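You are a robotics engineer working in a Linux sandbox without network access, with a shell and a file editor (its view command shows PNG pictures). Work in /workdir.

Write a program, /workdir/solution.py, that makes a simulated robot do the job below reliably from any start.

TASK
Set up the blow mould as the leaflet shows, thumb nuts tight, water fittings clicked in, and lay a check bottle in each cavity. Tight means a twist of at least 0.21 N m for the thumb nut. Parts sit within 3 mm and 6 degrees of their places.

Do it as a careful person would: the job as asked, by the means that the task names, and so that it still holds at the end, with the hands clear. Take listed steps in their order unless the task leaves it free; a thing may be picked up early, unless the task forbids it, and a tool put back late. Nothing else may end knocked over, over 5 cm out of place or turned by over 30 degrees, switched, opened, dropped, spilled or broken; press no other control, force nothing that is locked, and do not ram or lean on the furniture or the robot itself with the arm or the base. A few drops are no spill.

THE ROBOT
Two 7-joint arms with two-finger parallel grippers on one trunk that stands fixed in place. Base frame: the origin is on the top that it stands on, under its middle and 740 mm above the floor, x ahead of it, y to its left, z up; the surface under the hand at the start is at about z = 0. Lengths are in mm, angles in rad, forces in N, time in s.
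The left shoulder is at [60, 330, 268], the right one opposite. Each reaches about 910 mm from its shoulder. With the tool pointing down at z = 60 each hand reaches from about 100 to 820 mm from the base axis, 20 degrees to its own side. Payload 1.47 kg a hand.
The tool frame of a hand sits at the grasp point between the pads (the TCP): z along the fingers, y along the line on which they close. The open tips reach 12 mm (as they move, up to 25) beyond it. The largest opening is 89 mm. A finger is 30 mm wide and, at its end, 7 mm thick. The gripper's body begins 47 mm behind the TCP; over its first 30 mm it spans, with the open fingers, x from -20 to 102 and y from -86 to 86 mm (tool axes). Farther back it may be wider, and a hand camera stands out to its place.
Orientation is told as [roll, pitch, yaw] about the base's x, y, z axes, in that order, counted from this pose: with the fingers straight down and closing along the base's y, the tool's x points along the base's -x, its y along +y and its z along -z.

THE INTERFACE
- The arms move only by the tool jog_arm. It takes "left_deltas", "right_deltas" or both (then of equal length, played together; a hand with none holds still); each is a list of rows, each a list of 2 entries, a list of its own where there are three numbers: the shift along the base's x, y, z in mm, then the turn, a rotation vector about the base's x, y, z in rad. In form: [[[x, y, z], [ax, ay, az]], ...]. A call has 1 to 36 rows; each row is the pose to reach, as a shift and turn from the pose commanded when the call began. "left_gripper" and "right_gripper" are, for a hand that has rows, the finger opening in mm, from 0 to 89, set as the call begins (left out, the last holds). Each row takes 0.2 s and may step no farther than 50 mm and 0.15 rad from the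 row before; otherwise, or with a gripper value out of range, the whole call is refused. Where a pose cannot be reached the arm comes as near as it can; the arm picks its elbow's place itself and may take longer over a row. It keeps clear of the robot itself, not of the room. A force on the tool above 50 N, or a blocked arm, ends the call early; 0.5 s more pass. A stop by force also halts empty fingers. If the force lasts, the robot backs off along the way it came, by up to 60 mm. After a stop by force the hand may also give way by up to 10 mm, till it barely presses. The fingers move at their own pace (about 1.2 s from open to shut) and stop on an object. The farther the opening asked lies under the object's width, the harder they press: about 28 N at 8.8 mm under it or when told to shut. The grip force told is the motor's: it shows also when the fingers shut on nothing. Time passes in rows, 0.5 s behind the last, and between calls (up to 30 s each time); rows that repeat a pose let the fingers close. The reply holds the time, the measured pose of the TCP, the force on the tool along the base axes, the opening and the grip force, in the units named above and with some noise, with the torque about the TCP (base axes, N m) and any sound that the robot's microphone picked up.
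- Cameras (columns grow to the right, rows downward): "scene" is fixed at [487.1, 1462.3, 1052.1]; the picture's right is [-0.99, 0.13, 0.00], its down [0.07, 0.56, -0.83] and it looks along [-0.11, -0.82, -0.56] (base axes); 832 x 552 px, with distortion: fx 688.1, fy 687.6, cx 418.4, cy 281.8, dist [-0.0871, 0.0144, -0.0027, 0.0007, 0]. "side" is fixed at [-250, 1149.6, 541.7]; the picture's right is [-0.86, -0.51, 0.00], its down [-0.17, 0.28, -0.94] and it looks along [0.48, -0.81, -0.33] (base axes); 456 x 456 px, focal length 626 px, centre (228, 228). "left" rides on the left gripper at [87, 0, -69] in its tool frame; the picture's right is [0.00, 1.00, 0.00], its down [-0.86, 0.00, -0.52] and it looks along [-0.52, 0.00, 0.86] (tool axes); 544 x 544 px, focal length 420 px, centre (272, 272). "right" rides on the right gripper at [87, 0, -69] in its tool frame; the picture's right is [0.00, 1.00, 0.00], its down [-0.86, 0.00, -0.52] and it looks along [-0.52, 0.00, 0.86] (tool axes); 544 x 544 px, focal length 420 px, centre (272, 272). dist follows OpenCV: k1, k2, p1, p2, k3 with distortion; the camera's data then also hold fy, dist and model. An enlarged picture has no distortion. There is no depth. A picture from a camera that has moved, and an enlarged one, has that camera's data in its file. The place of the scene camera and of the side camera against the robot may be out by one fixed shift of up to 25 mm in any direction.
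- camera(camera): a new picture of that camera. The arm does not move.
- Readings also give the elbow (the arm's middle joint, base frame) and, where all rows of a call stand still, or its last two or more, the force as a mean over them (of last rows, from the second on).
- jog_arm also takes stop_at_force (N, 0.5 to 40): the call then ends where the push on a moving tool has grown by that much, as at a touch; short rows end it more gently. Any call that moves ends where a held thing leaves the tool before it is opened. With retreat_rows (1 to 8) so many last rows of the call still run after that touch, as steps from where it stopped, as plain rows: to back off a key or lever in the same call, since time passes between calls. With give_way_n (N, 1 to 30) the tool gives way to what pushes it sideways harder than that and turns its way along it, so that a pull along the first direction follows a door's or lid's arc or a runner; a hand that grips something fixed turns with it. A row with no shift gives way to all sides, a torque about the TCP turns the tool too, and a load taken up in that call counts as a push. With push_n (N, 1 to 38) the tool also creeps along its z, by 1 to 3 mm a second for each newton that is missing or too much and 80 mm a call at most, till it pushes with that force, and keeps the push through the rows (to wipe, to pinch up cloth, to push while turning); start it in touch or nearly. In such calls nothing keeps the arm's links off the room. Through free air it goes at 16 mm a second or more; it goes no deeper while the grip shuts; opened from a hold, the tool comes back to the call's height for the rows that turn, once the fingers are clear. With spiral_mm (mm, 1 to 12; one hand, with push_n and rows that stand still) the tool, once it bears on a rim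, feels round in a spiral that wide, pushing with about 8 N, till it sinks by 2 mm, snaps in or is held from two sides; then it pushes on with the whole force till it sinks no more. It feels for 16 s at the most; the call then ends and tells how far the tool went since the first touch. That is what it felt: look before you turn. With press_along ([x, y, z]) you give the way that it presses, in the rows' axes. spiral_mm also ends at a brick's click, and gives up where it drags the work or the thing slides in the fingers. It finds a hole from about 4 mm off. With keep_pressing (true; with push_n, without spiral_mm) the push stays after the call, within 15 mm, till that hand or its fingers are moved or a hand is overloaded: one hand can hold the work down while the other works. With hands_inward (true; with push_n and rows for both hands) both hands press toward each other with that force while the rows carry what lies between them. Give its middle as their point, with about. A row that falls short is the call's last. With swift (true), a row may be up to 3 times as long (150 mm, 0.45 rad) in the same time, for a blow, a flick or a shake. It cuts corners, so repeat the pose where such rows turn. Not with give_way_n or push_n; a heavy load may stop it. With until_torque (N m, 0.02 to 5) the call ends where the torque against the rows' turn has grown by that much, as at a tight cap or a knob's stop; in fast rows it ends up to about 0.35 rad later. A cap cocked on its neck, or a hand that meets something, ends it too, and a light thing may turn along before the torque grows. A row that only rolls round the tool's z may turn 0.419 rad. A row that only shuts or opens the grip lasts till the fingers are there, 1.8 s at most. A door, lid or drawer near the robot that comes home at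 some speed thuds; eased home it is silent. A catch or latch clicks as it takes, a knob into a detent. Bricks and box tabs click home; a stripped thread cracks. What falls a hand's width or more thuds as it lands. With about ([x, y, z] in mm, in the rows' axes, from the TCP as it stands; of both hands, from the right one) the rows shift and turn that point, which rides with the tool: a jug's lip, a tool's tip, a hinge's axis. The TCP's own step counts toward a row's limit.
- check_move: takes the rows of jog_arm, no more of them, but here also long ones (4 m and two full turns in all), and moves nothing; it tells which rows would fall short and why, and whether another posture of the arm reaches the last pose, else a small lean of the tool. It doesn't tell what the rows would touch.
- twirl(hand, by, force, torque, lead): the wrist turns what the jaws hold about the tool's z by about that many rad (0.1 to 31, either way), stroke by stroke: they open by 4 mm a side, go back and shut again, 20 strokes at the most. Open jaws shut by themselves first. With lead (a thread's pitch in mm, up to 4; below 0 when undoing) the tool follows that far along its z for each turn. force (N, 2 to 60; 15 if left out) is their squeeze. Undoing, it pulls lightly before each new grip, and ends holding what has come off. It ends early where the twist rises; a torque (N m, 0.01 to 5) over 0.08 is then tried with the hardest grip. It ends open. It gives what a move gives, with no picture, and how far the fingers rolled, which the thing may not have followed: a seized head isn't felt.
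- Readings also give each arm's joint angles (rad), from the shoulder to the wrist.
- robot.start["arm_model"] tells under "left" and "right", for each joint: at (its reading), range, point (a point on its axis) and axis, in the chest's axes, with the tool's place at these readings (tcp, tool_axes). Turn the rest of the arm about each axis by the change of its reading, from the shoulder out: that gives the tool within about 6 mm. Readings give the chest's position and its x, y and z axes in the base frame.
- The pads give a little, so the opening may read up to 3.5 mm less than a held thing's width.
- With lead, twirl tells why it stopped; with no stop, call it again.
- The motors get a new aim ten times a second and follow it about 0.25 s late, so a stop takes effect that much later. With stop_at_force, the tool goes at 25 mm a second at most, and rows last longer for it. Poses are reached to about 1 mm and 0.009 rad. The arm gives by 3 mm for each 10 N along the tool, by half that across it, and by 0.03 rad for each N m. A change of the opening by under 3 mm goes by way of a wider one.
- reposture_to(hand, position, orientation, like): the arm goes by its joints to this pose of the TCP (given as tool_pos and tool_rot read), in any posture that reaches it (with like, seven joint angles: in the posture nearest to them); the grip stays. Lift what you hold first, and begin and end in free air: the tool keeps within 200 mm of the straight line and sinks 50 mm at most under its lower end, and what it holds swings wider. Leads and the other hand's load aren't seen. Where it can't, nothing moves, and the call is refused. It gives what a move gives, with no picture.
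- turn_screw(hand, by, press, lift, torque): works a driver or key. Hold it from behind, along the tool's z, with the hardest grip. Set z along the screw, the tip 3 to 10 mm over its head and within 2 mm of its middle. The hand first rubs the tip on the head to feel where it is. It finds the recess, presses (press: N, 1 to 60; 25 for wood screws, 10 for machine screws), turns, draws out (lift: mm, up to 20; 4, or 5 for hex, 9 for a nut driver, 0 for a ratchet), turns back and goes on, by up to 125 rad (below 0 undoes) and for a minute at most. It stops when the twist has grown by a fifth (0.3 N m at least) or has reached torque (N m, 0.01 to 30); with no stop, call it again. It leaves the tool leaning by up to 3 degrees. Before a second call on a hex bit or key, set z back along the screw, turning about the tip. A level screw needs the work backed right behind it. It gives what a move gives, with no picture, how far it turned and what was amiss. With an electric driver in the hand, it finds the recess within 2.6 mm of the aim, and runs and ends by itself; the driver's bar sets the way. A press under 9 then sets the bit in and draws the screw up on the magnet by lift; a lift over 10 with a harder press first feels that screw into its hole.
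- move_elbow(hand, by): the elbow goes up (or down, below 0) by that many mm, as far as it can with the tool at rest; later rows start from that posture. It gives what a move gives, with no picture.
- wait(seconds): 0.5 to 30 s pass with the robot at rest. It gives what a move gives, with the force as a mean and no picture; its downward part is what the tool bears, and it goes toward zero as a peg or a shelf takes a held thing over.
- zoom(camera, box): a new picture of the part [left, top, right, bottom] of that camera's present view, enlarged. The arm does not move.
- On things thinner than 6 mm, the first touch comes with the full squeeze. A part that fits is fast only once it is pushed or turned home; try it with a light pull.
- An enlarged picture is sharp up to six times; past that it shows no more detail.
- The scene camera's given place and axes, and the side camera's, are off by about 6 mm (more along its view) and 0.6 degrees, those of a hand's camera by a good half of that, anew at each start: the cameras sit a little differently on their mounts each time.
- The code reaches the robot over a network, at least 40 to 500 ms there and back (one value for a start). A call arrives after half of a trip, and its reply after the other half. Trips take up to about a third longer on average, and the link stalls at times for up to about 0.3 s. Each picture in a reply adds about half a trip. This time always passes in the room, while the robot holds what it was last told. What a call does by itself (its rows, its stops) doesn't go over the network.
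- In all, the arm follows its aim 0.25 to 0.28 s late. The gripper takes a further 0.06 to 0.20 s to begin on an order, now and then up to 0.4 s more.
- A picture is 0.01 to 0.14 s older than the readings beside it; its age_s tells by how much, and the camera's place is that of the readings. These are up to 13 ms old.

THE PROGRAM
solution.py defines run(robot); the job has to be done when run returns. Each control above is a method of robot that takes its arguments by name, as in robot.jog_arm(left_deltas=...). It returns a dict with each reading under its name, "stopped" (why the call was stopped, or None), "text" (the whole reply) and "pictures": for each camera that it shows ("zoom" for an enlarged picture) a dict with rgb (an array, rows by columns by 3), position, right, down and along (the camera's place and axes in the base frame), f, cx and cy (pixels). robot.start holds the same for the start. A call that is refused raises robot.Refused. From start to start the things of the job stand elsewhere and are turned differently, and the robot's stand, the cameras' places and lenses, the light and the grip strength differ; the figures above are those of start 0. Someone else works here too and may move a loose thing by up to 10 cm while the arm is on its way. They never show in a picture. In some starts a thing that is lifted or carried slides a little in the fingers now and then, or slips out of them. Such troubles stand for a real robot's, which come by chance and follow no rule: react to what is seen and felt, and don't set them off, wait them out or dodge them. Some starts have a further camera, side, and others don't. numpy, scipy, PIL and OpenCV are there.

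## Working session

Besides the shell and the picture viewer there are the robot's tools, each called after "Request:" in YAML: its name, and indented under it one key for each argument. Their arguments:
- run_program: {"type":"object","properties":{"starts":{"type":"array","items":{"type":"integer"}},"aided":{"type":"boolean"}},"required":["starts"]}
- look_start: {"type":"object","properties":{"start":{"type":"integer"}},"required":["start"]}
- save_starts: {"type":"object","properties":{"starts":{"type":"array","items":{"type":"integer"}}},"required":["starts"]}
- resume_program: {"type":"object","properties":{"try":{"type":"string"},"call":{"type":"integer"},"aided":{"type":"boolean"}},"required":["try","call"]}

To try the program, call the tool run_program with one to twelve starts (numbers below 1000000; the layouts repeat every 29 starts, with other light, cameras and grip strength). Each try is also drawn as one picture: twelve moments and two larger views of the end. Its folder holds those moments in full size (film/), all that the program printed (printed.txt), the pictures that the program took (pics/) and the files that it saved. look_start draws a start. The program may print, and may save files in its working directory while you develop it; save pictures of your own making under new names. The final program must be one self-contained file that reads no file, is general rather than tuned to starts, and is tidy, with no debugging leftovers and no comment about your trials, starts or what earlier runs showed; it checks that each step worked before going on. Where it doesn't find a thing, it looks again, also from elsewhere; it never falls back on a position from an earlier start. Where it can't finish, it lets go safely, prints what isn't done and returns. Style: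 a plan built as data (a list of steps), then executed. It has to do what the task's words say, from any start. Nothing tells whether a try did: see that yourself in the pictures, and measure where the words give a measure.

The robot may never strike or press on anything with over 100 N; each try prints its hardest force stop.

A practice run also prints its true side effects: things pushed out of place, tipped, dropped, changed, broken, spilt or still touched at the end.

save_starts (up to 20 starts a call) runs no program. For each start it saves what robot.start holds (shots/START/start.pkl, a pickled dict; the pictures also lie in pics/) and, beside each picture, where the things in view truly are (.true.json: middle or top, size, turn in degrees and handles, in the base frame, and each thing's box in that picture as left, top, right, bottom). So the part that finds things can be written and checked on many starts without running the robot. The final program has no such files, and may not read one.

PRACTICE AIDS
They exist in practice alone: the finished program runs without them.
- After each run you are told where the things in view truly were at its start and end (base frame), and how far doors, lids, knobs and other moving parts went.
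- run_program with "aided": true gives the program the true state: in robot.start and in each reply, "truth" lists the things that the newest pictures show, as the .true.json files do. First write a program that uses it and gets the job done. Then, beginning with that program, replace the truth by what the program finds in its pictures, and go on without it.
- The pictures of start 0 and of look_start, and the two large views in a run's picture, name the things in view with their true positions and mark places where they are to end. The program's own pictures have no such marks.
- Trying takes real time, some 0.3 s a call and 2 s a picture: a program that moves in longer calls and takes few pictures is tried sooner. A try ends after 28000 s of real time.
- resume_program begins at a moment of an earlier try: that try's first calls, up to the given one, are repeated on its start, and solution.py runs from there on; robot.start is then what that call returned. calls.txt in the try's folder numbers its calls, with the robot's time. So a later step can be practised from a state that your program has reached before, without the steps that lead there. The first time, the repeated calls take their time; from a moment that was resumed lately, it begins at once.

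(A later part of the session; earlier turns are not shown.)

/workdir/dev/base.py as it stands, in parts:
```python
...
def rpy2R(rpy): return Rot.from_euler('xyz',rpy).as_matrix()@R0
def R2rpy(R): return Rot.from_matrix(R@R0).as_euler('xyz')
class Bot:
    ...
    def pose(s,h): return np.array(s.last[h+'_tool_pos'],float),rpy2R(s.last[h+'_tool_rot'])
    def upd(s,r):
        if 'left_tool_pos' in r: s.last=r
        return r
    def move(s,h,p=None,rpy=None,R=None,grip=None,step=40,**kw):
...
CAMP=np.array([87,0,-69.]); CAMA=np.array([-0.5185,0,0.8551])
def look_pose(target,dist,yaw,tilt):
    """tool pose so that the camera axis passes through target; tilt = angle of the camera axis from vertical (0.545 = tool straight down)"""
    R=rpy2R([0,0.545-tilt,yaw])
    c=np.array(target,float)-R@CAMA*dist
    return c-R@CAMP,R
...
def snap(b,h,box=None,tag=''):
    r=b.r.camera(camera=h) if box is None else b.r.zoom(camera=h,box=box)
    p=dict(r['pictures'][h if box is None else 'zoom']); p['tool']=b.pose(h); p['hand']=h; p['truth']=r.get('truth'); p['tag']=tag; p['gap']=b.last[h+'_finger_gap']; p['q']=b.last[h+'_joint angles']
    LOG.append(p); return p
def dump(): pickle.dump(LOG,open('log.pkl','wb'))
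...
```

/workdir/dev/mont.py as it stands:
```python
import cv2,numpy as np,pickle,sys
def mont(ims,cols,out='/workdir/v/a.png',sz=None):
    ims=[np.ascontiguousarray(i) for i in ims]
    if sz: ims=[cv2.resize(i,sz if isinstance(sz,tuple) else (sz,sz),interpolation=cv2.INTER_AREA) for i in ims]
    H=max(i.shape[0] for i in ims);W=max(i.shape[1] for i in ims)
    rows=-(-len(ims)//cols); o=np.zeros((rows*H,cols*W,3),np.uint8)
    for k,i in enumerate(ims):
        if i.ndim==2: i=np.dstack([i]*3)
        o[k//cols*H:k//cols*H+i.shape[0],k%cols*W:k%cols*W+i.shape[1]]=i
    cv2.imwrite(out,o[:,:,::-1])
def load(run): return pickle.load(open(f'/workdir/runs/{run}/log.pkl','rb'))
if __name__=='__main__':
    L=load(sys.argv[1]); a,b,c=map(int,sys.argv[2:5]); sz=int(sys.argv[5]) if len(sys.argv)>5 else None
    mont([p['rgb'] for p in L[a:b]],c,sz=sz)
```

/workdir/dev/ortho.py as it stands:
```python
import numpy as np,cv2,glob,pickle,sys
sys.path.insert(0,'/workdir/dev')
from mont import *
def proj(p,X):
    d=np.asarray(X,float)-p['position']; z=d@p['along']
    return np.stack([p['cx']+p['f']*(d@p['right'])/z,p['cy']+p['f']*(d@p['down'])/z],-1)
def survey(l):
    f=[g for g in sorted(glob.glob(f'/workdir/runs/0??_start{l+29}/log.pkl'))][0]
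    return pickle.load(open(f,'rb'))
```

View /workdir/v/a.png

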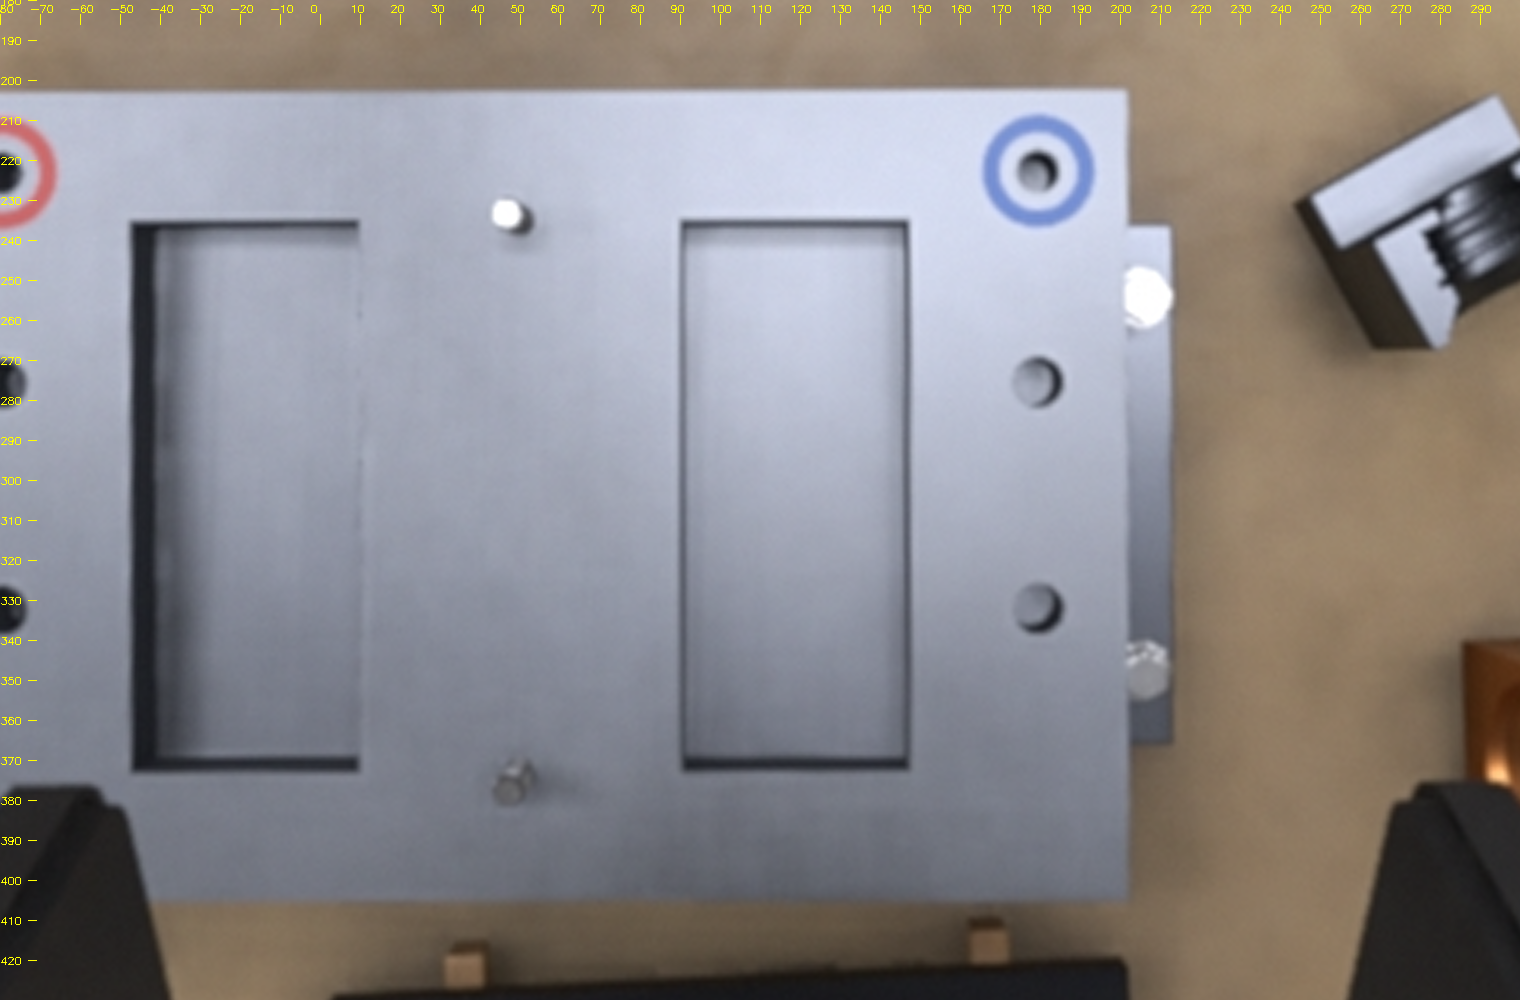

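```bash
cd /workdir; cat > dev/ba.py <<'E'
import sys; sys.path.insert(0,'/workdir/dev')
from ortho import *
from scipy.spatial.transform import Rotation as Rot
from scipy.optimize import least_squares
from scipy.ndimage import map_coordinates, gaussian_filter
names=['W','L','pw','pl','py','px','hx1','hx2','hy','qx','qy','rh','rq','ri','ro']
S0=np.array([150,100,28.3,68,68,0,-28,28,128,-80,128,6.3,5.2,10,14.])
def model(S):
    W,L,pw,pl,py,px,hx1,hx2,hy,qx,qy,rh,rq,ri,ro=S
    P=[];T=[]
    def line(a,b,n):
        a=np.array(a,float);b=np.array(b,float)
        for t in np.linspace(.06,.94,n): P.append(a+(b-a)*t);T.append((b-a)/np.linalg.norm(b-a))
    def rect(x0,x1,y0,y1,n,m):
        line((x0,y0,0),(x1,y0,0),n);line((x0,y1,0),(x1,y1,0),n);line((x0,y0,0),(x0,y1,0),m);line((x1,y0,0),(x1,y1,0),m)
    def circ(x,y,r,n):
        for t in np.arange(n)*2*np.pi/n: P.append((x+r*np.cos(t),y+r*np.sin(t),0));T.append((-np.sin(t),np.cos(t),0))
    rect(-L,L,-W,W,20,30)
    for s in(1,-1):
        rect(px-pl,px+pl,s*py-pw,s*py+pw,14,8)
        circ(hx1,s*hy,rh,12);circ(hx2,s*hy,rh,12);circ(qx,s*qy,rq,12);circ(qx,s*qy,ri,16);circ(qx,s*qy,ro,16)
    return np.array(P),np.array(T)
def cproj(p,c,X):
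    R=np.stack([p['right'],p['down'],p['along']],1); U,_,V=np.linalg.svd(R);R=U@V
    Xc=(X-p['position'])@R
    Xc=(Xc-c[:3])@Rot.from_rotvec(c[3:6]*1e-3).as_matrix()
    n=Xc[:,:2]/Xc[:,2:]; n=n*(1+c[7]*1e-3*(n**2).sum(1,keepdims=True))
    return n*p['f']*(1+c[6]*1e-3)+[p['cx'],p['cy']]
def world(m,P): return P@Rot.from_rotvec([m[4]*1e-3,m[5]*1e-3,m[3]*1e-3]).as_matrix().T+m[:3]
def search(p,uv,nr,rg):
    if 'g' not in p: p['g']=gaussian_filter(p['rgb'].astype(np.float32),(.7,.7,0))
    s=np.arange(-rg,rg+.01,.25); Q=uv[:,None]+nr[:,None]*s[None,:,None]-.5
    tg=np.stack([-nr[:,1],nr[:,0]],1)
    I=sum(cv2.remap(p['g'],(Q[...,0]+k*tg[:,:1]).astype(np.float32),(Q[...,1]+k*tg[:,1:]).astype(np.float32),cv2.INTER_CUBIC) for k in(-.7,0,.7))/3
    G=np.linalg.norm(I[:,4:]-I[:,:-4],axis=2);s=s[2:-2]
    pk=(G[:,1:-1]>G[:,:-2])&(G[:,1:-1]>=G[:,2:])
    sc=pk*np.sqrt(G[:,1:-1])*np.exp(-.5*(s[1:-1]/rg*1.5)**2); k=sc.argmax(1)+1; i=np.arange(len(uv))
    a,b,c=G[i,k-1],G[i,k],G[i,k+1]; off=s[k]+.25*.5*(a-c)/(a-2*b+c-1e-9)
    u,v=uv.T; ok=(b>8)&(sc.max(1)>0)&(u>6)&(u<538)&(v>6)&(v<538)
    if p['f']<450: ok&=~((v>360)&((u<130)|(u>414)))
    return off,ok
def fit(L,m0,freeS=True,mask=np.ones(8),tilt=True,verbose=True):
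    x=np.r_[m0,0,0,0,np.zeros(16),S0]
    free=np.r_[1,1,1,1,tilt,tilt,mask,mask,np.ones(15)*freeS].astype(bool)
    for rg in(14,9,6,4,2.5,2,2):
        obs=[];P,T=model(x[22:])
        for p in L:
            c=x[6:14] if p['hand']=='left' else x[14:22]
            uv=cproj(p,c,world(x,P));t=cproj(p,c,world(x,P+.1*T))-uv;t/=np.linalg.norm(t,axis=1,keepdims=True);nr=np.stack([t[:,1],-t[:,0]],1)
            off,ok=search(p,uv,nr,rg);obs.append((ok,nr[ok],(uv+nr*off[:,None])[ok]))
        fr=free.copy()
        if rg>5: fr[22:]=False; fr[[12,13,20,21]]=False
        def res(y,split=False):
            z=x.copy();z[fr]=y;W=world(z,model(z[22:])[0])
            r=[((cproj(p,z[6:14] if p['hand']=='left' else z[14:22],W[ok])-q)*nr).sum(1) for p,(ok,nr,q) in zip(L,obs)]
            return r if split else np.concatenate(r+[z[6:22]*.01])
        o=least_squares(res,x[fr],loss='cauchy',f_scale=max(.3,rg/6),max_nfev=25);x[fr]=o.x
    np.set_printoptions(precision=2,suppress=True,linewidth=150)
    print('mould',x[:6],'\n left',x[6:14],'\n right',x[14:22]); 
    if freeS: print(dict(zip(names,x[22:].round(2).tolist())))
    print('med res',np.array([np.median(abs(r)) for r in res(o.x,True)]))
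    return x
if __name__=='__main__':
    L=load('006_start0')
    fit(L,[303,50,40])
    fit(L,[303,50,40],mask=np.r_[np.ones(6),0,0],tilt=False)
E
python3 dev/ba.py
```

```text
mould [305.06  50.32  40.28   3.1   -1.39   0.48] 
 left [-0.98 -3.07  8.46  1.56  1.67  4.93 -6.76 -8.09] 
 right [-0.38  2.18 -2.07  1.61 -0.85 -1.74  1.57  2.85]
{'W': 150.5, 'L': 100.23, 'pw': 28.55, 'pl': 68.34, 'py': 68.07, 'px': -0.14, 'hx1': -28.14, 'hx2': 28.0, 'hy': 128.32, 'qx': -80.32, 'qy': 128.52, 'rh': 6.14, 'rq': 5.15, 'ri': 9.57, 'ro': 13.86}
med res [0.16 0.21 0.2  0.18 0.16 0.31 0.17 0.23 0.28 0.28 0.16 0.22 0.33 0.35 0.19 0.36]
mould [304.98  50.56  40.05   1.81   0.     0.  ] 
 left [-0.64 -3.15  7.04  1.24  0.68  6.39  0.    0.  ] 
 right [-0.79  1.54 -0.02 -0.16  0.39 -0.19  0.    0.  ]
{'W': 149.96, 'L': 99.89, 'pw': 28.47, 'pl': 68.12, 'py': 67.84, 'px': -0.13, 'hx1': -28.01, 'hx2': 27.93, 'hy': 127.89, 'qx': -80.03, 'qy': 128.09, 'rh': 6.12, 'rq': 5.11, 'ri': 9.53, 'ro': 13.81}
med res [0.16 0.21 0.18 0.18 0.19 0.28 0.18 0.23 0.3  0.31 0.17 0.25 0.36 0.36 0.23 0.34]
```

```bash
cd /workdir
cat >> dev/base.py <<'E'
def zoomat(b,h,X,half,tag=''):
    p,R=b.pose(h); c=p+R@CAMP; al=R@CAMA; rt=R[:,1]; dn=np.cross(al,rt); d=np.array(X,float)-c
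    u=272+420*(d@rt)/(d@al); v=272+420*(d@dn)/(d@al); s=max(46,420*half/(d@al))
    u=np.clip(u,s,544-s);v=np.clip(v,s,544-s)
    return snap(b,h,[int(u-s),int(v-s),int(u-s)+int(2*s),int(v-s)+int(2*s)],tag)
def view(b,h,X,dist,yaw,tilt,half,tag):
    p,R=look_pose(X,dist,yaw,tilt); r=b.move(h,p,R=R)
    if np.linalg.norm(np.array(r[h+'_tool_pos'])-p)>5: print('short',tag,p.round(),r[h+'_tool_pos'])
    b.upd(b.r.wait(seconds=.5))
    return zoomat(b,h,X,half,tag)
E
cp dev/base.py solution.py; cat >> solution.py <<'E'
def run(robot):
    b=Bot(robot)
    b.move('right',[400,-330,330],[0,0,0])
    for X,tag in(([375,320,19],'base'),([474,439,19],'neck')):
        for yaw,tilt in((0,0),(0,0.8),(1.57,1.0),(3.0,0.8)):
            view(b,'left',X,260,yaw,tilt,42,tag)
        b.move('left',[400,330,300],[0,0,1.5]); b.move('left',[400,330,300],[0,0,0])
    view(b,'left',[265,438,19],260,1.6,0.9,42,'base2')
    view(b,'left',[127,200,19],300,0,-0.2,45,'body')
    view(b,'left',[305,50,45],300,0,0.0,170,'mould')
    view(b,'left',[373,50,50],300,0,0.9,25,'stud')
    view(b,'left',[480,100,16],300,0,0.0,130,'bars')
    view(b,'left',[450,100,16],300,-0.5,0.8,130,'bars')
    b.move('left',[450,200,200],[0,0,0])
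    for X,tag,hf in(([424,-398,28],'pin',35),([467,-364,18],'bush',25),([467,-73,18],'blue',25)):
        view(b,'right',X,260,0,0,hf,tag)
        view(b,'right',X,260,-1.57 if tag=='blue' else 1.0,1.15,hf,tag) if tag!='blue' else view(b,'right',X,260,.6,1.0,hf,tag)
        b.move('right',[400,-330,300],[0,0,0])
    view(b,'right',[292,-130,12],240,0,0,25,'nutflip')
    view(b,'right',[383,-261,42],260,0,0,90,'bottle')
    view(b,'right',[383,-261,42],260,0,0.9,90,'bottle')
    view(b,'right',[300,-260,18],380,0,0,150,'tray')
    b.move('right',[400,-330,300],[0,0,0])
    view(b,'right',[383,-301,42],260,1.2,1.1,70,'bottle')
    b.move('right',[400,-330,300],[0,0,0])
    view(b,'right',[133,-208,7],300,0,-0.3,25,'nut')
    b.move('right',[400,-330,300],[0,0,0])
    # gripper pictures
    b.move('left',[420,80,200],[0,0,0])
    for g in(89,40,20,0):
        b.move('left',[420,80,200],[0,0,0],grip=g); b.upd(robot.wait(seconds=1.5))
        view(b,'right',[400,80,260],400,1.0,1.45,130,'grip%d'%g)
    b.move('left',[420,80,200],[0,0,1.57])
    for g in(0,20,40,60,89):
        b.move('left',[420,80,200],[0,0,1.57],grip=g); b.upd(robot.wait(seconds=1.5)); print(g,b.last['left_finger_gap'],b.pose('left'))
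        zoomat(b,'right',[420,80,240],110,'gripb%d'%g); snap(b,'left',tag='own%d'%g)
    dump()
E
```

```text
(no output)
```

Request:
run_program:
  starts: [0]
  aided: true

```text
start 0: the program ran to its end; ended at 196 s after 132 calls; force stops 0; side effects: none; picture: runs/011_start0/film.png
truly, at the start (base frame, mm): base insert middle [375.0, 320.0, 19.0], turned -179.0 degrees; base insert middle [265.0, 438.0, 19.0], turned 93.0 degrees; body insert middle [122.0, 65.0, 19.0], turned -82.0 degrees; body insert middle [127.0, 200.0, 19.0], turned -66.0 degrees; neck insert middle [235.0, 290.0, 19.0], turned 119.0 degrees; neck insert middle [474.0, 439.0, 19.0], turned 177.0 degrees; clamp bar middle [449.0, 101.0, 16.0], turned -87.0 degrees; guide pin middle [132.0, -72.0, 28.0], turned 15.0 degrees; guide bush middle [395.0, -116.0, 18.0], turned 48.0 degrees; check bottle middle [383.0, -221.0, 42.0], turned -90.0 degrees; clamp bar middle [513.0, 104.0, 16.0], turned -87.0 degrees; guide pin middle [424.0, -398.0, 28.0], turned 158.0 degrees; guide bush middle [467.0, -364.0, 18.0], turned -88.0 degrees; check bottle middle [383.0, -301.0, 42.0], turned -90.0 degrees; blue water fitting middle [467.0, -73.0, 18.0], turned 152.0 degrees; thumb nut middle [133.0, -208.0, 7.0], turned -129.0 degrees
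truly, at the end (base frame, mm): base insert middle [375.0, 320.0, 19.0], turned -179.0 degrees; base insert middle [265.0, 438.0, 19.0], turned 93.0 degrees; body insert middle [122.0, 65.0, 19.0], turned -82.0 degrees; body insert middle [127.0, 200.0, 19.0], turned -66.0 degrees; neck insert middle [235.0, 290.0, 19.0], turned 119.0 degrees; neck insert middle [474.0, 439.0, 19.0], turned 177.0 degrees; clamp bar middle [449.0, 101.0, 16.0], turned -87.0 degrees; guide pin middle [132.0, -72.0, 28.0], turned 15.0 degrees; check bottle middle [383.0, -221.0, 42.0], turned -90.0 degrees; clamp bar middle [513.0, 104.0, 16.0], turned -87.0 degrees; guide bush middle [467.0, -364.0, 18.0], turned -88.0 degrees; check bottle middle [383.0, -301.0, 42.0], turned -90.0 degrees; blue water fitting middle [467.0, -73.0, 18.0], turned 152.0 degrees; thumb nut middle [133.0, -208.0, 7.0], turned -129.0 degrees; red water fitting middle [113.0, -150.0, 18.0], turned 95.0 degrees; bar rest middle [481.0, 102.0, 6.0], turned -87.0 degrees
short pin [ 356. -504.  127.] [401.9, -457.1, 152.6]
short bush [ 399. -470.  117.] [441.1, -426.2, 139.6]
short bottle [ 339. -414.  147.] [363.7, -380.4, 207.4]
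0 0.1 (array([420.4,  80.1, 200. ]), array([[ 2.20366701e-03, -9.99997572e-01, -4.40733990e-06],
       [-9.99995572e-01, -2.20367142e-03,  1.99999381e-03],
       [-1.99999867e-03,  0.00000000e+00, -9.99998000e-01]]))
20 20.1 (array([420.4,  80.2, 200. ]), array([[ 2.20361743e-03, -9.99997572e-01,  1.54255740e-05],
       [-9.99973072e-01, -2.20367142e-03, -6.99992584e-03],
       [ 6.99994283e-03,  0.00000000e+00, -9.99975500e-01]]))
40 40.0 (array([419.5,  80.3, 200.1]), array([[-6.79626088e-03, -9.99976905e-01,  1.35925399e-05],
       [-9.99974905e-01,  6.79627447e-03,  1.99995248e-03],
       [-1.99999867e-03,  0.00000000e+00, -9.99998000e-01]]))
60 59.8 (array([419.5,  80.3, 200.1]), array([[ 1.20367051e-03, -9.99999276e-01, -2.40734422e-06],
       [-9.99997276e-01, -1.20367291e-03,  1.99999722e-03],
       [-1.99999867e-03,  2.16840434e-19, -9.99998000e-01]]))
89 89.0 (array([420.4,  79.2, 199.9]), array([[ 1.20367051e-03, -9.99999276e-01, -2.40734422e-06],
       [-9.99997276e-01, -1.20367291e-03,  1.99999722e-03],
       [-1.99999867e-03,  2.16840434e-19, -9.99998000e-01]]))
```

```bash
cd /workdir; python3 dev/mont.py 011_start0 0 16 4 480
```

```text
(no output)
```

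View /workdir/v/a.png

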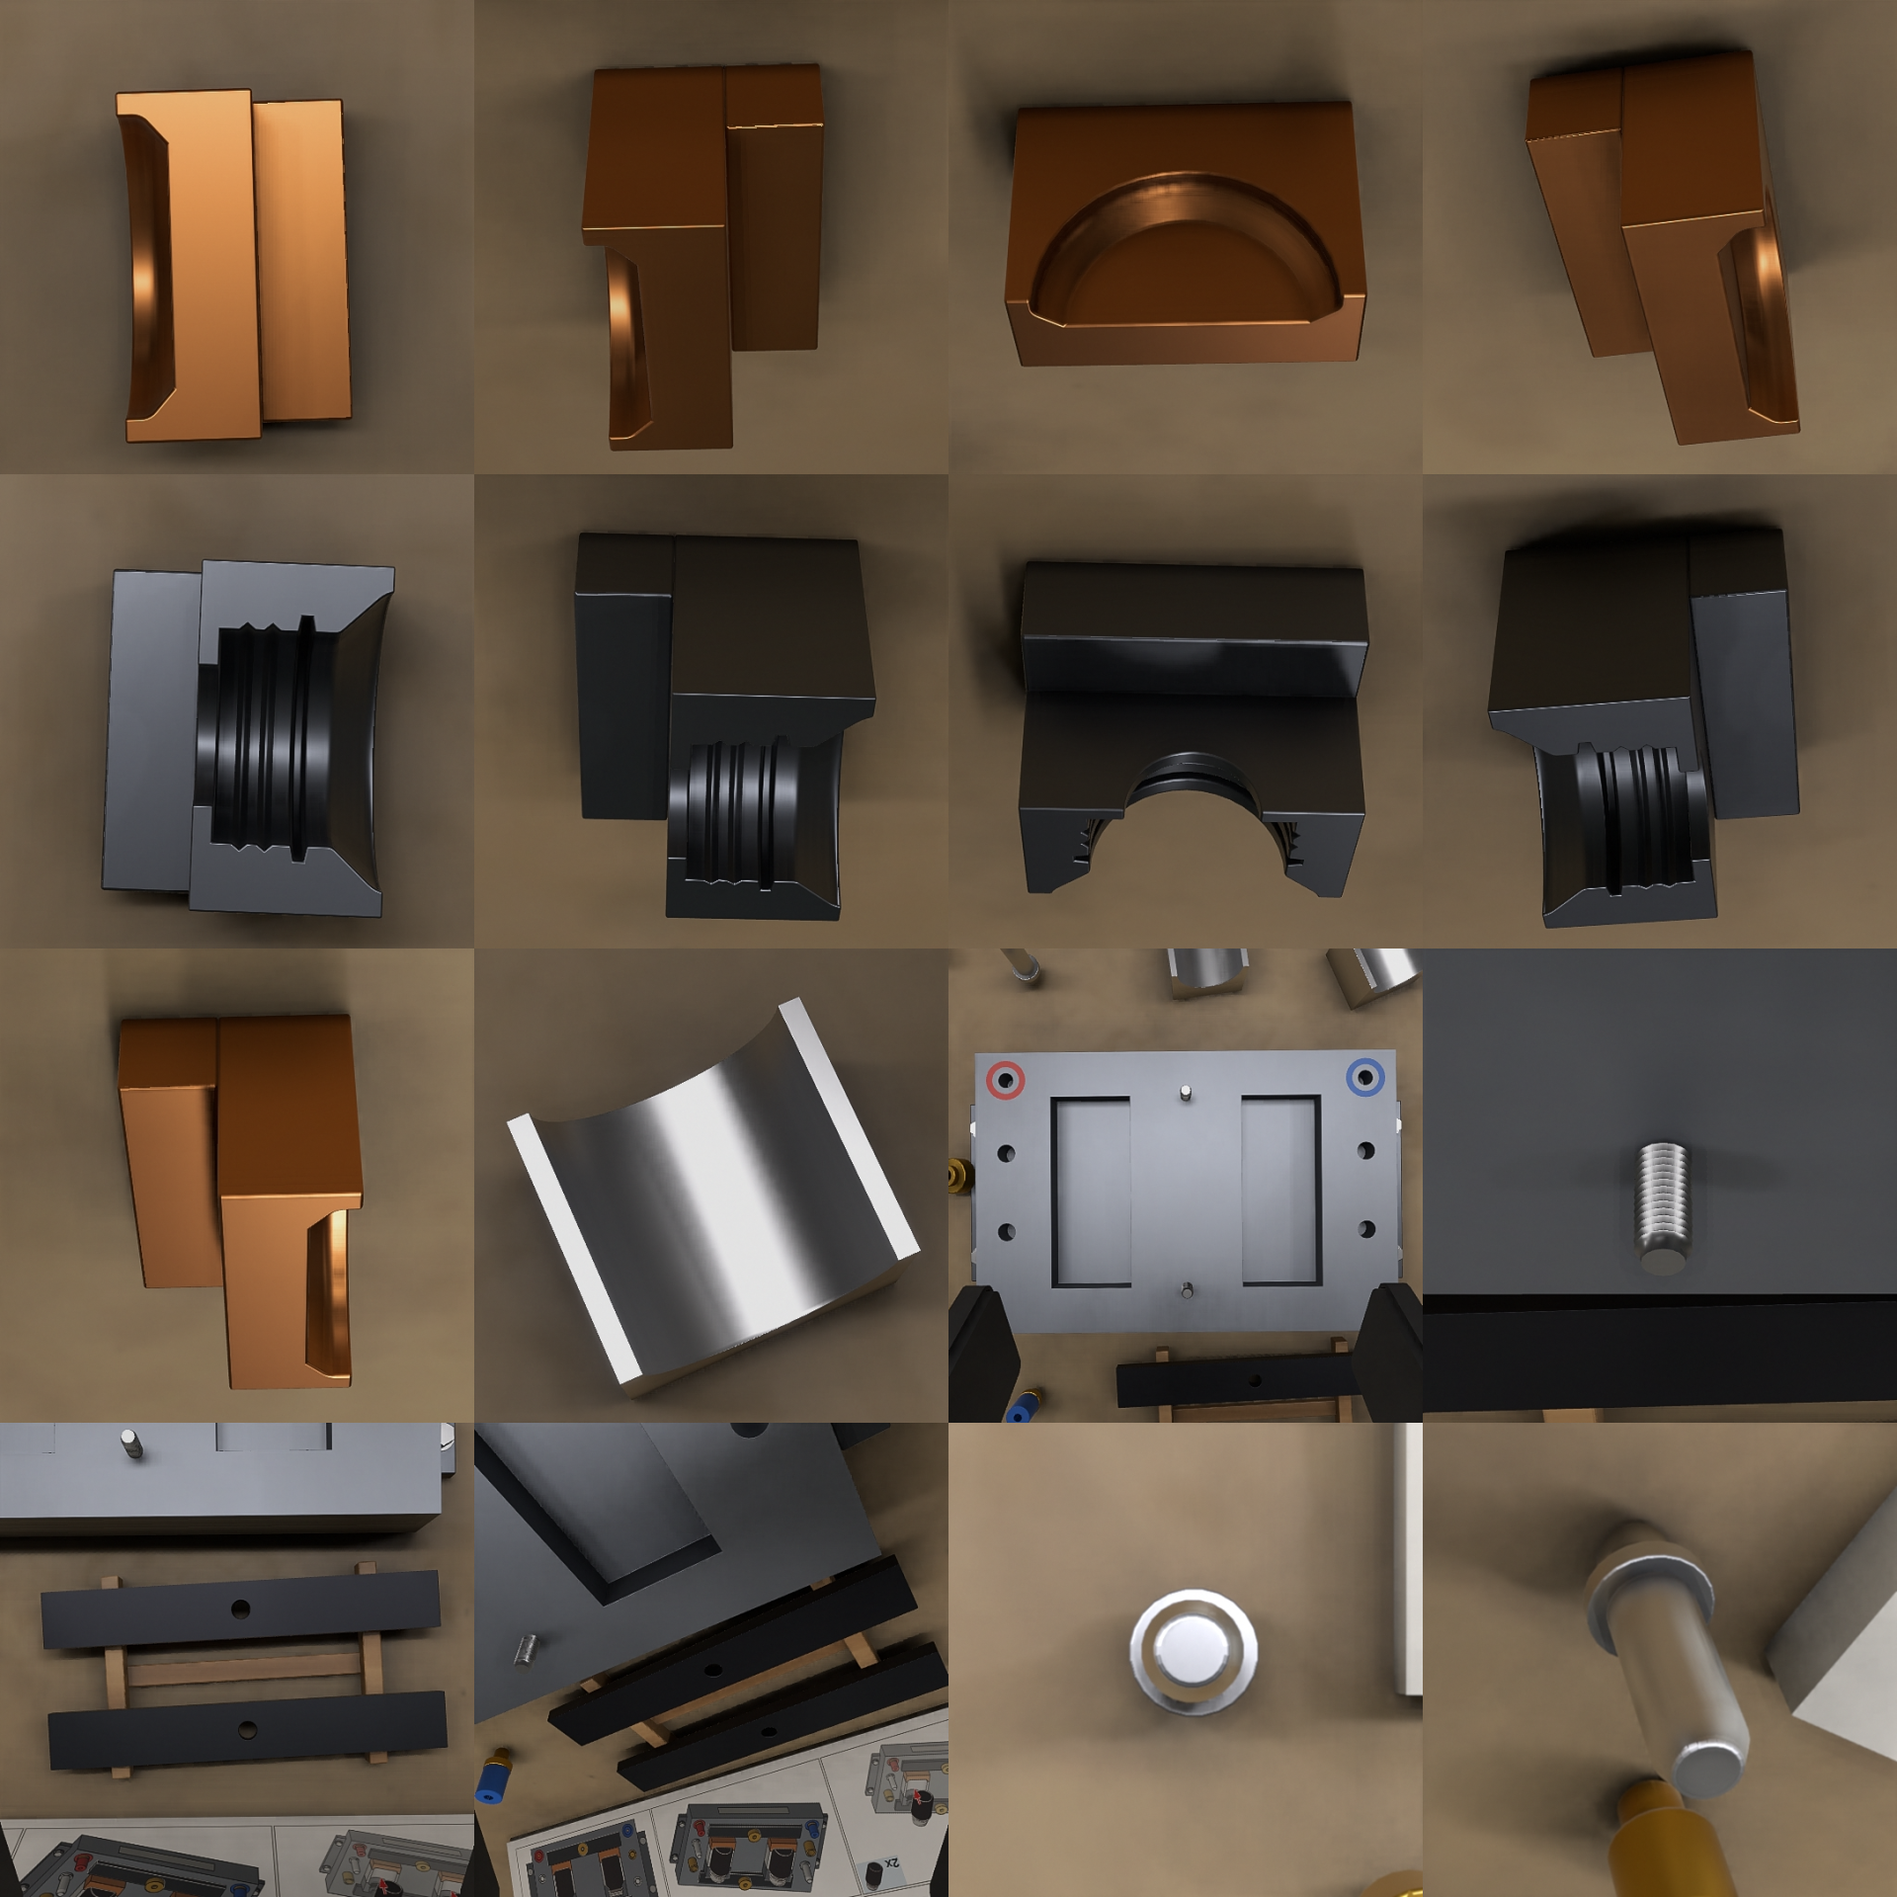

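```bash
cd /workdir; python3 - <<'E'
import sys; sys.path.insert(0,'/workdir/dev')
from ortho import *
L=load('011_start0')
print([(i,p['tag']) for i,p in enumerate(L)])
mont([L[i]['rgb'] for i in (16,17,18,19,20,21,22,23,24,25,26,29,30,32,38,33)],4,sz=460)
seen={}
for p in L:
    for t in p['truth'] or []: seen[t['name']]=t
for k in seen:
    if k not in('base insert','neck insert','body insert'): print(seen[k])
E
```

```text
[(0, 'base'), (1, 'base'), (2, 'base'), (3, 'base'), (4, 'neck'), (5, 'neck'), (6, 'neck'), (7, 'neck'), (8, 'base2'), (9, 'body'), (10, 'mould'), (11, 'stud'), (12, 'bars'), (13, 'bars'), (14, 'pin'), (15, 'pin'), (16, 'bush'), (17, 'bush'), (18, 'blue'), (19, 'blue'), (20, 'nutflip'), (21, 'bottle'), (22, 'bottle'), (23, 'tray'), (24, 'bottle'), (25, 'nut'), (26, 'grip89'), (27, 'grip40'), (28, 'grip20'), (29, 'grip0'), (30, 'gripb0'), (31, 'own0'), (32, 'gripb20'), (33, 'own20'), (34, 'gripb40'), (35, 'own40'), (36, 'gripb60'), (37, 'own60'), (38, 'gripb89'), (39, 'own89')]
{'name': 'clamp bar', 'centre': [513.0, 104.0, 16.0], 'size': [210.0, 30.0, 8.0], 'yaw': -87.0, 'tilt': 0, 'foot_top_z': [12.0, 20.0]}
{'name': 'guide pin', 'centre': [424.0, -398.0, 28.0], 'size': [20.0, 20.0, 55.0], 'yaw': 158.0, 'tilt': 0, 'foot_top_z': [0.0, 55.0]}
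{'name': 'guide bush', 'centre': [467.0, -364.0, 18.0], 'size': [20.0, 20.0, 35.0], 'yaw': -88.0, 'tilt': 0, 'foot_top_z': [0.0, 35.0]}
{'name': 'check bottle', 'centre': [383.0, -301.0, 42.0], 'size': [47.0, 47.0, 85.0], 'yaw': -90.0, 'tilt': 90, 'foot_top_z': [17.0, 66.0]}
{'name': 'blue water fitting', 'centre': [467.0, -73.0, 18.0], 'size': [18.0, 18.0, 36.0], 'yaw': 152.0, 'tilt': 0, 'foot_top_z': [0.0, 36.0]}
{'name': 'thumb nut', 'centre': [133.0, -208.0, 7.0], 'size': [28.0, 28.0, 14.0], 'yaw': -129.0, 'tilt': 0, 'foot_top_z': [0.0, 14.0]}
```

View /workdir/v/a.png

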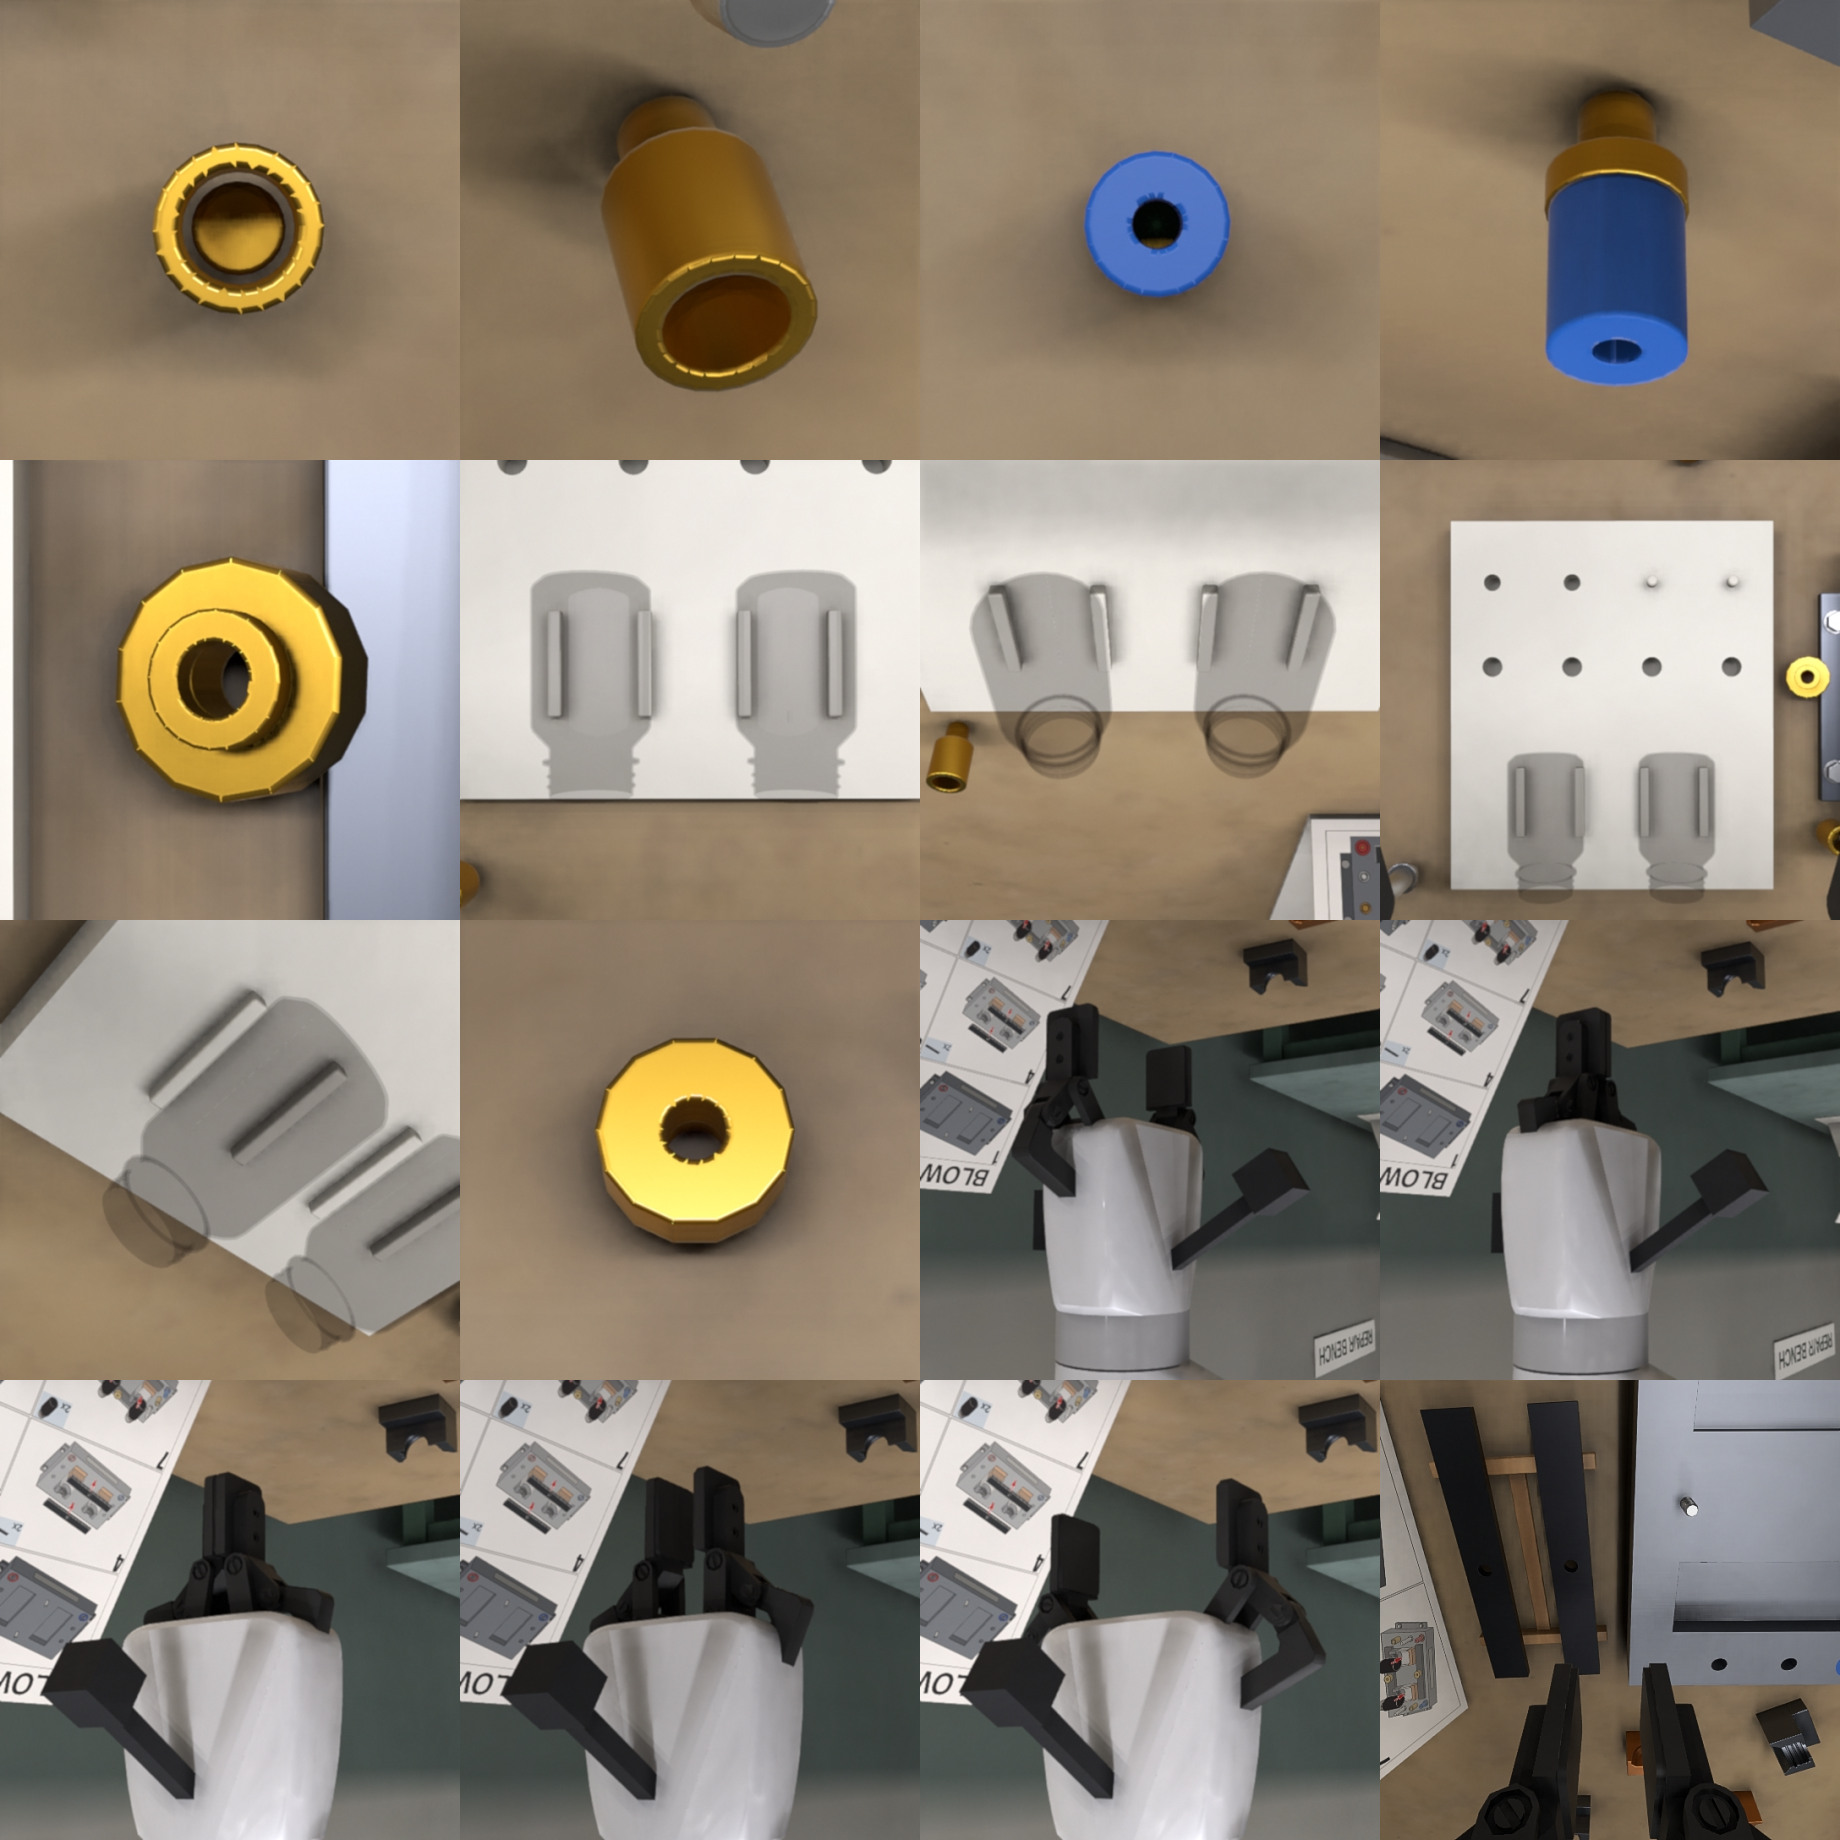

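```bash
cd /workdir
cat > dev/kin.py <<'E'
class Kin:
    def __init__(s,start,h):
        m=start['arm_model'][h]; c=np.array(start['chest position']); s.q0=np.array(m['at']); s.rg=np.array(m['range'])
        s.pt=np.array(m['point'])+c; s.ax=np.array(m['axis']); s.ax/=np.linalg.norm(s.ax,axis=1,keepdims=True); s.tcp=np.array(m['tcp'])+c; s.R=np.array(m['tool_axes']).T
    def fk(s,q):
        R=np.eye(3);t=np.zeros(3);P=[];A=[]
        for i in range(7):
            P.append(R@s.pt[i]+t);A.append(R@s.ax[i])
            r=Rot.from_rotvec(A[-1]*(q[i]-s.q0[i])).as_matrix(); R=r@R; t=r@(t-P[-1])+P[-1]
        return R@s.tcp+t,R@s.R,np.array(P),np.array(A)
    def ik(s,p,R,q,bias=None):
        q=np.array(q,float)
        for it in range(100):
            p1,R1,P,A=s.fk(q); e=np.r_[(p-p1)/300,Rot.from_matrix(R@R1.T).as_rotvec()]
            J=np.vstack([np.cross(A,p1-P).T/300,A.T]); Ji=J.T@np.linalg.inv(J@J.T+1e-3*np.eye(6)); dq=Ji@e
            if bias is not None and it<80: dq+=(np.eye(7)-Ji@J)@(np.array([0,0,-q[2],0,0,0,0]))*.3
            q+=dq*min(1,.3/abs(dq).max()); q=np.clip(q,s.rg[:,0]+.02,s.rg[:,1]-.02)
        return q,np.linalg.norm(e)
E
cat dev/base.py dev/kin.py > solution.py; cat >> solution.py <<'E'
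def txt(r): return r['text'].replace('\n',' | ')
def run(robot):
    b=Bot(robot); K={h:Kin(robot.start,h) for h in('left','right')}
    np.set_printoptions(precision=3,suppress=True,linewidth=170)
    def rep(h,p,rpy,q=None,quiet=False):
        p=np.array(p,float);q0=np.array(b.last[h+'_joint angles'])
        q,e=K[h].ik(p,rpy2R(rpy),q0 if q is None else q,1); t=b.last['t']
        try: r=b.upd(robot.reposture_to(hand=h,position=list(p),orientation=list(rpy),like=list(q)))
        except robot.Refused as x: print('refused',p,rpy,q,x); return False
        q1=np.array(r[h+'_joint angles'])
        if not quiet: print(h,'e%.3f'%e,'dt %.1f'%(r['t']-t),'dq',q1-q,'q',q1,'err',np.array(r[h+'_tool_pos'])-p,np.array(r[h+'_tool_rot'])-rpy,'fk',K[h].fk(q1)[0]-r[h+'_tool_pos'],r['stopped'])
        return True
    for h in K: print(h,K[h].fk(np.zeros(7)))
    rep('left',[400,100,230],[0,0,0]); print(txt(b.last)[-400:])
    p,R=look_pose([400,100,290],480,1.5708,1.5708); rep('right',p,list(R2rpy(R)),[0.5,-.3,0,1.8,0,1.5,-2])
    for yaw in(0,1.5708):
        rep('left',[400,100,230],[0,0,yaw])
        for g in(89,60,30,0):
            b.move('left',grip=g); b.upd(robot.wait(seconds=1.5)); 
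            p=zoomat(b,'right',[400,100,260],62 if g!=89 else 110,'g%d'%g); p['other']=b.pose('left');p['ogap']=b.last['left_finger_gap']
        p=zoomat(b,'right',[400,100,360],190,'all'); p['other']=b.pose('left')
    b.move('left',grip=89)
    rep('left',[400,330,300],[0,0,0]); rep('right',[400,-330,300],[0,0,0],[0,-.3,0,1.8,0,1.5,-2])
    snap(b,'left');snap(b,'right')
    # how near the own base
    for yaw in(0,-1.57,-3.14):
      for pitch in(0,0.5,0.9):
        R=Rot.from_rotvec([0,pitch,0]).as_matrix()@rpy2R([0,0,yaw])
        q,e=K['right'].ik(np.array([330.,-330,250]),R,[0,-.3,0,1.8,0,1.5,-2.5-yaw],1)
        if not rep('right',[330,-330,250],list(R2rpy(R)),q,True): continue
        for g in(89,30):
            b.move('right',grip=g);robot.wait(seconds=1)
            r=robot.check_move(right_deltas=[[[0,0,-205],[0,0,0]],[[-270,0,-205],[0,0,0]]]); print(yaw,pitch,g,q,r['text'][32:])
    dump()
E
```

```text
(no output)
```

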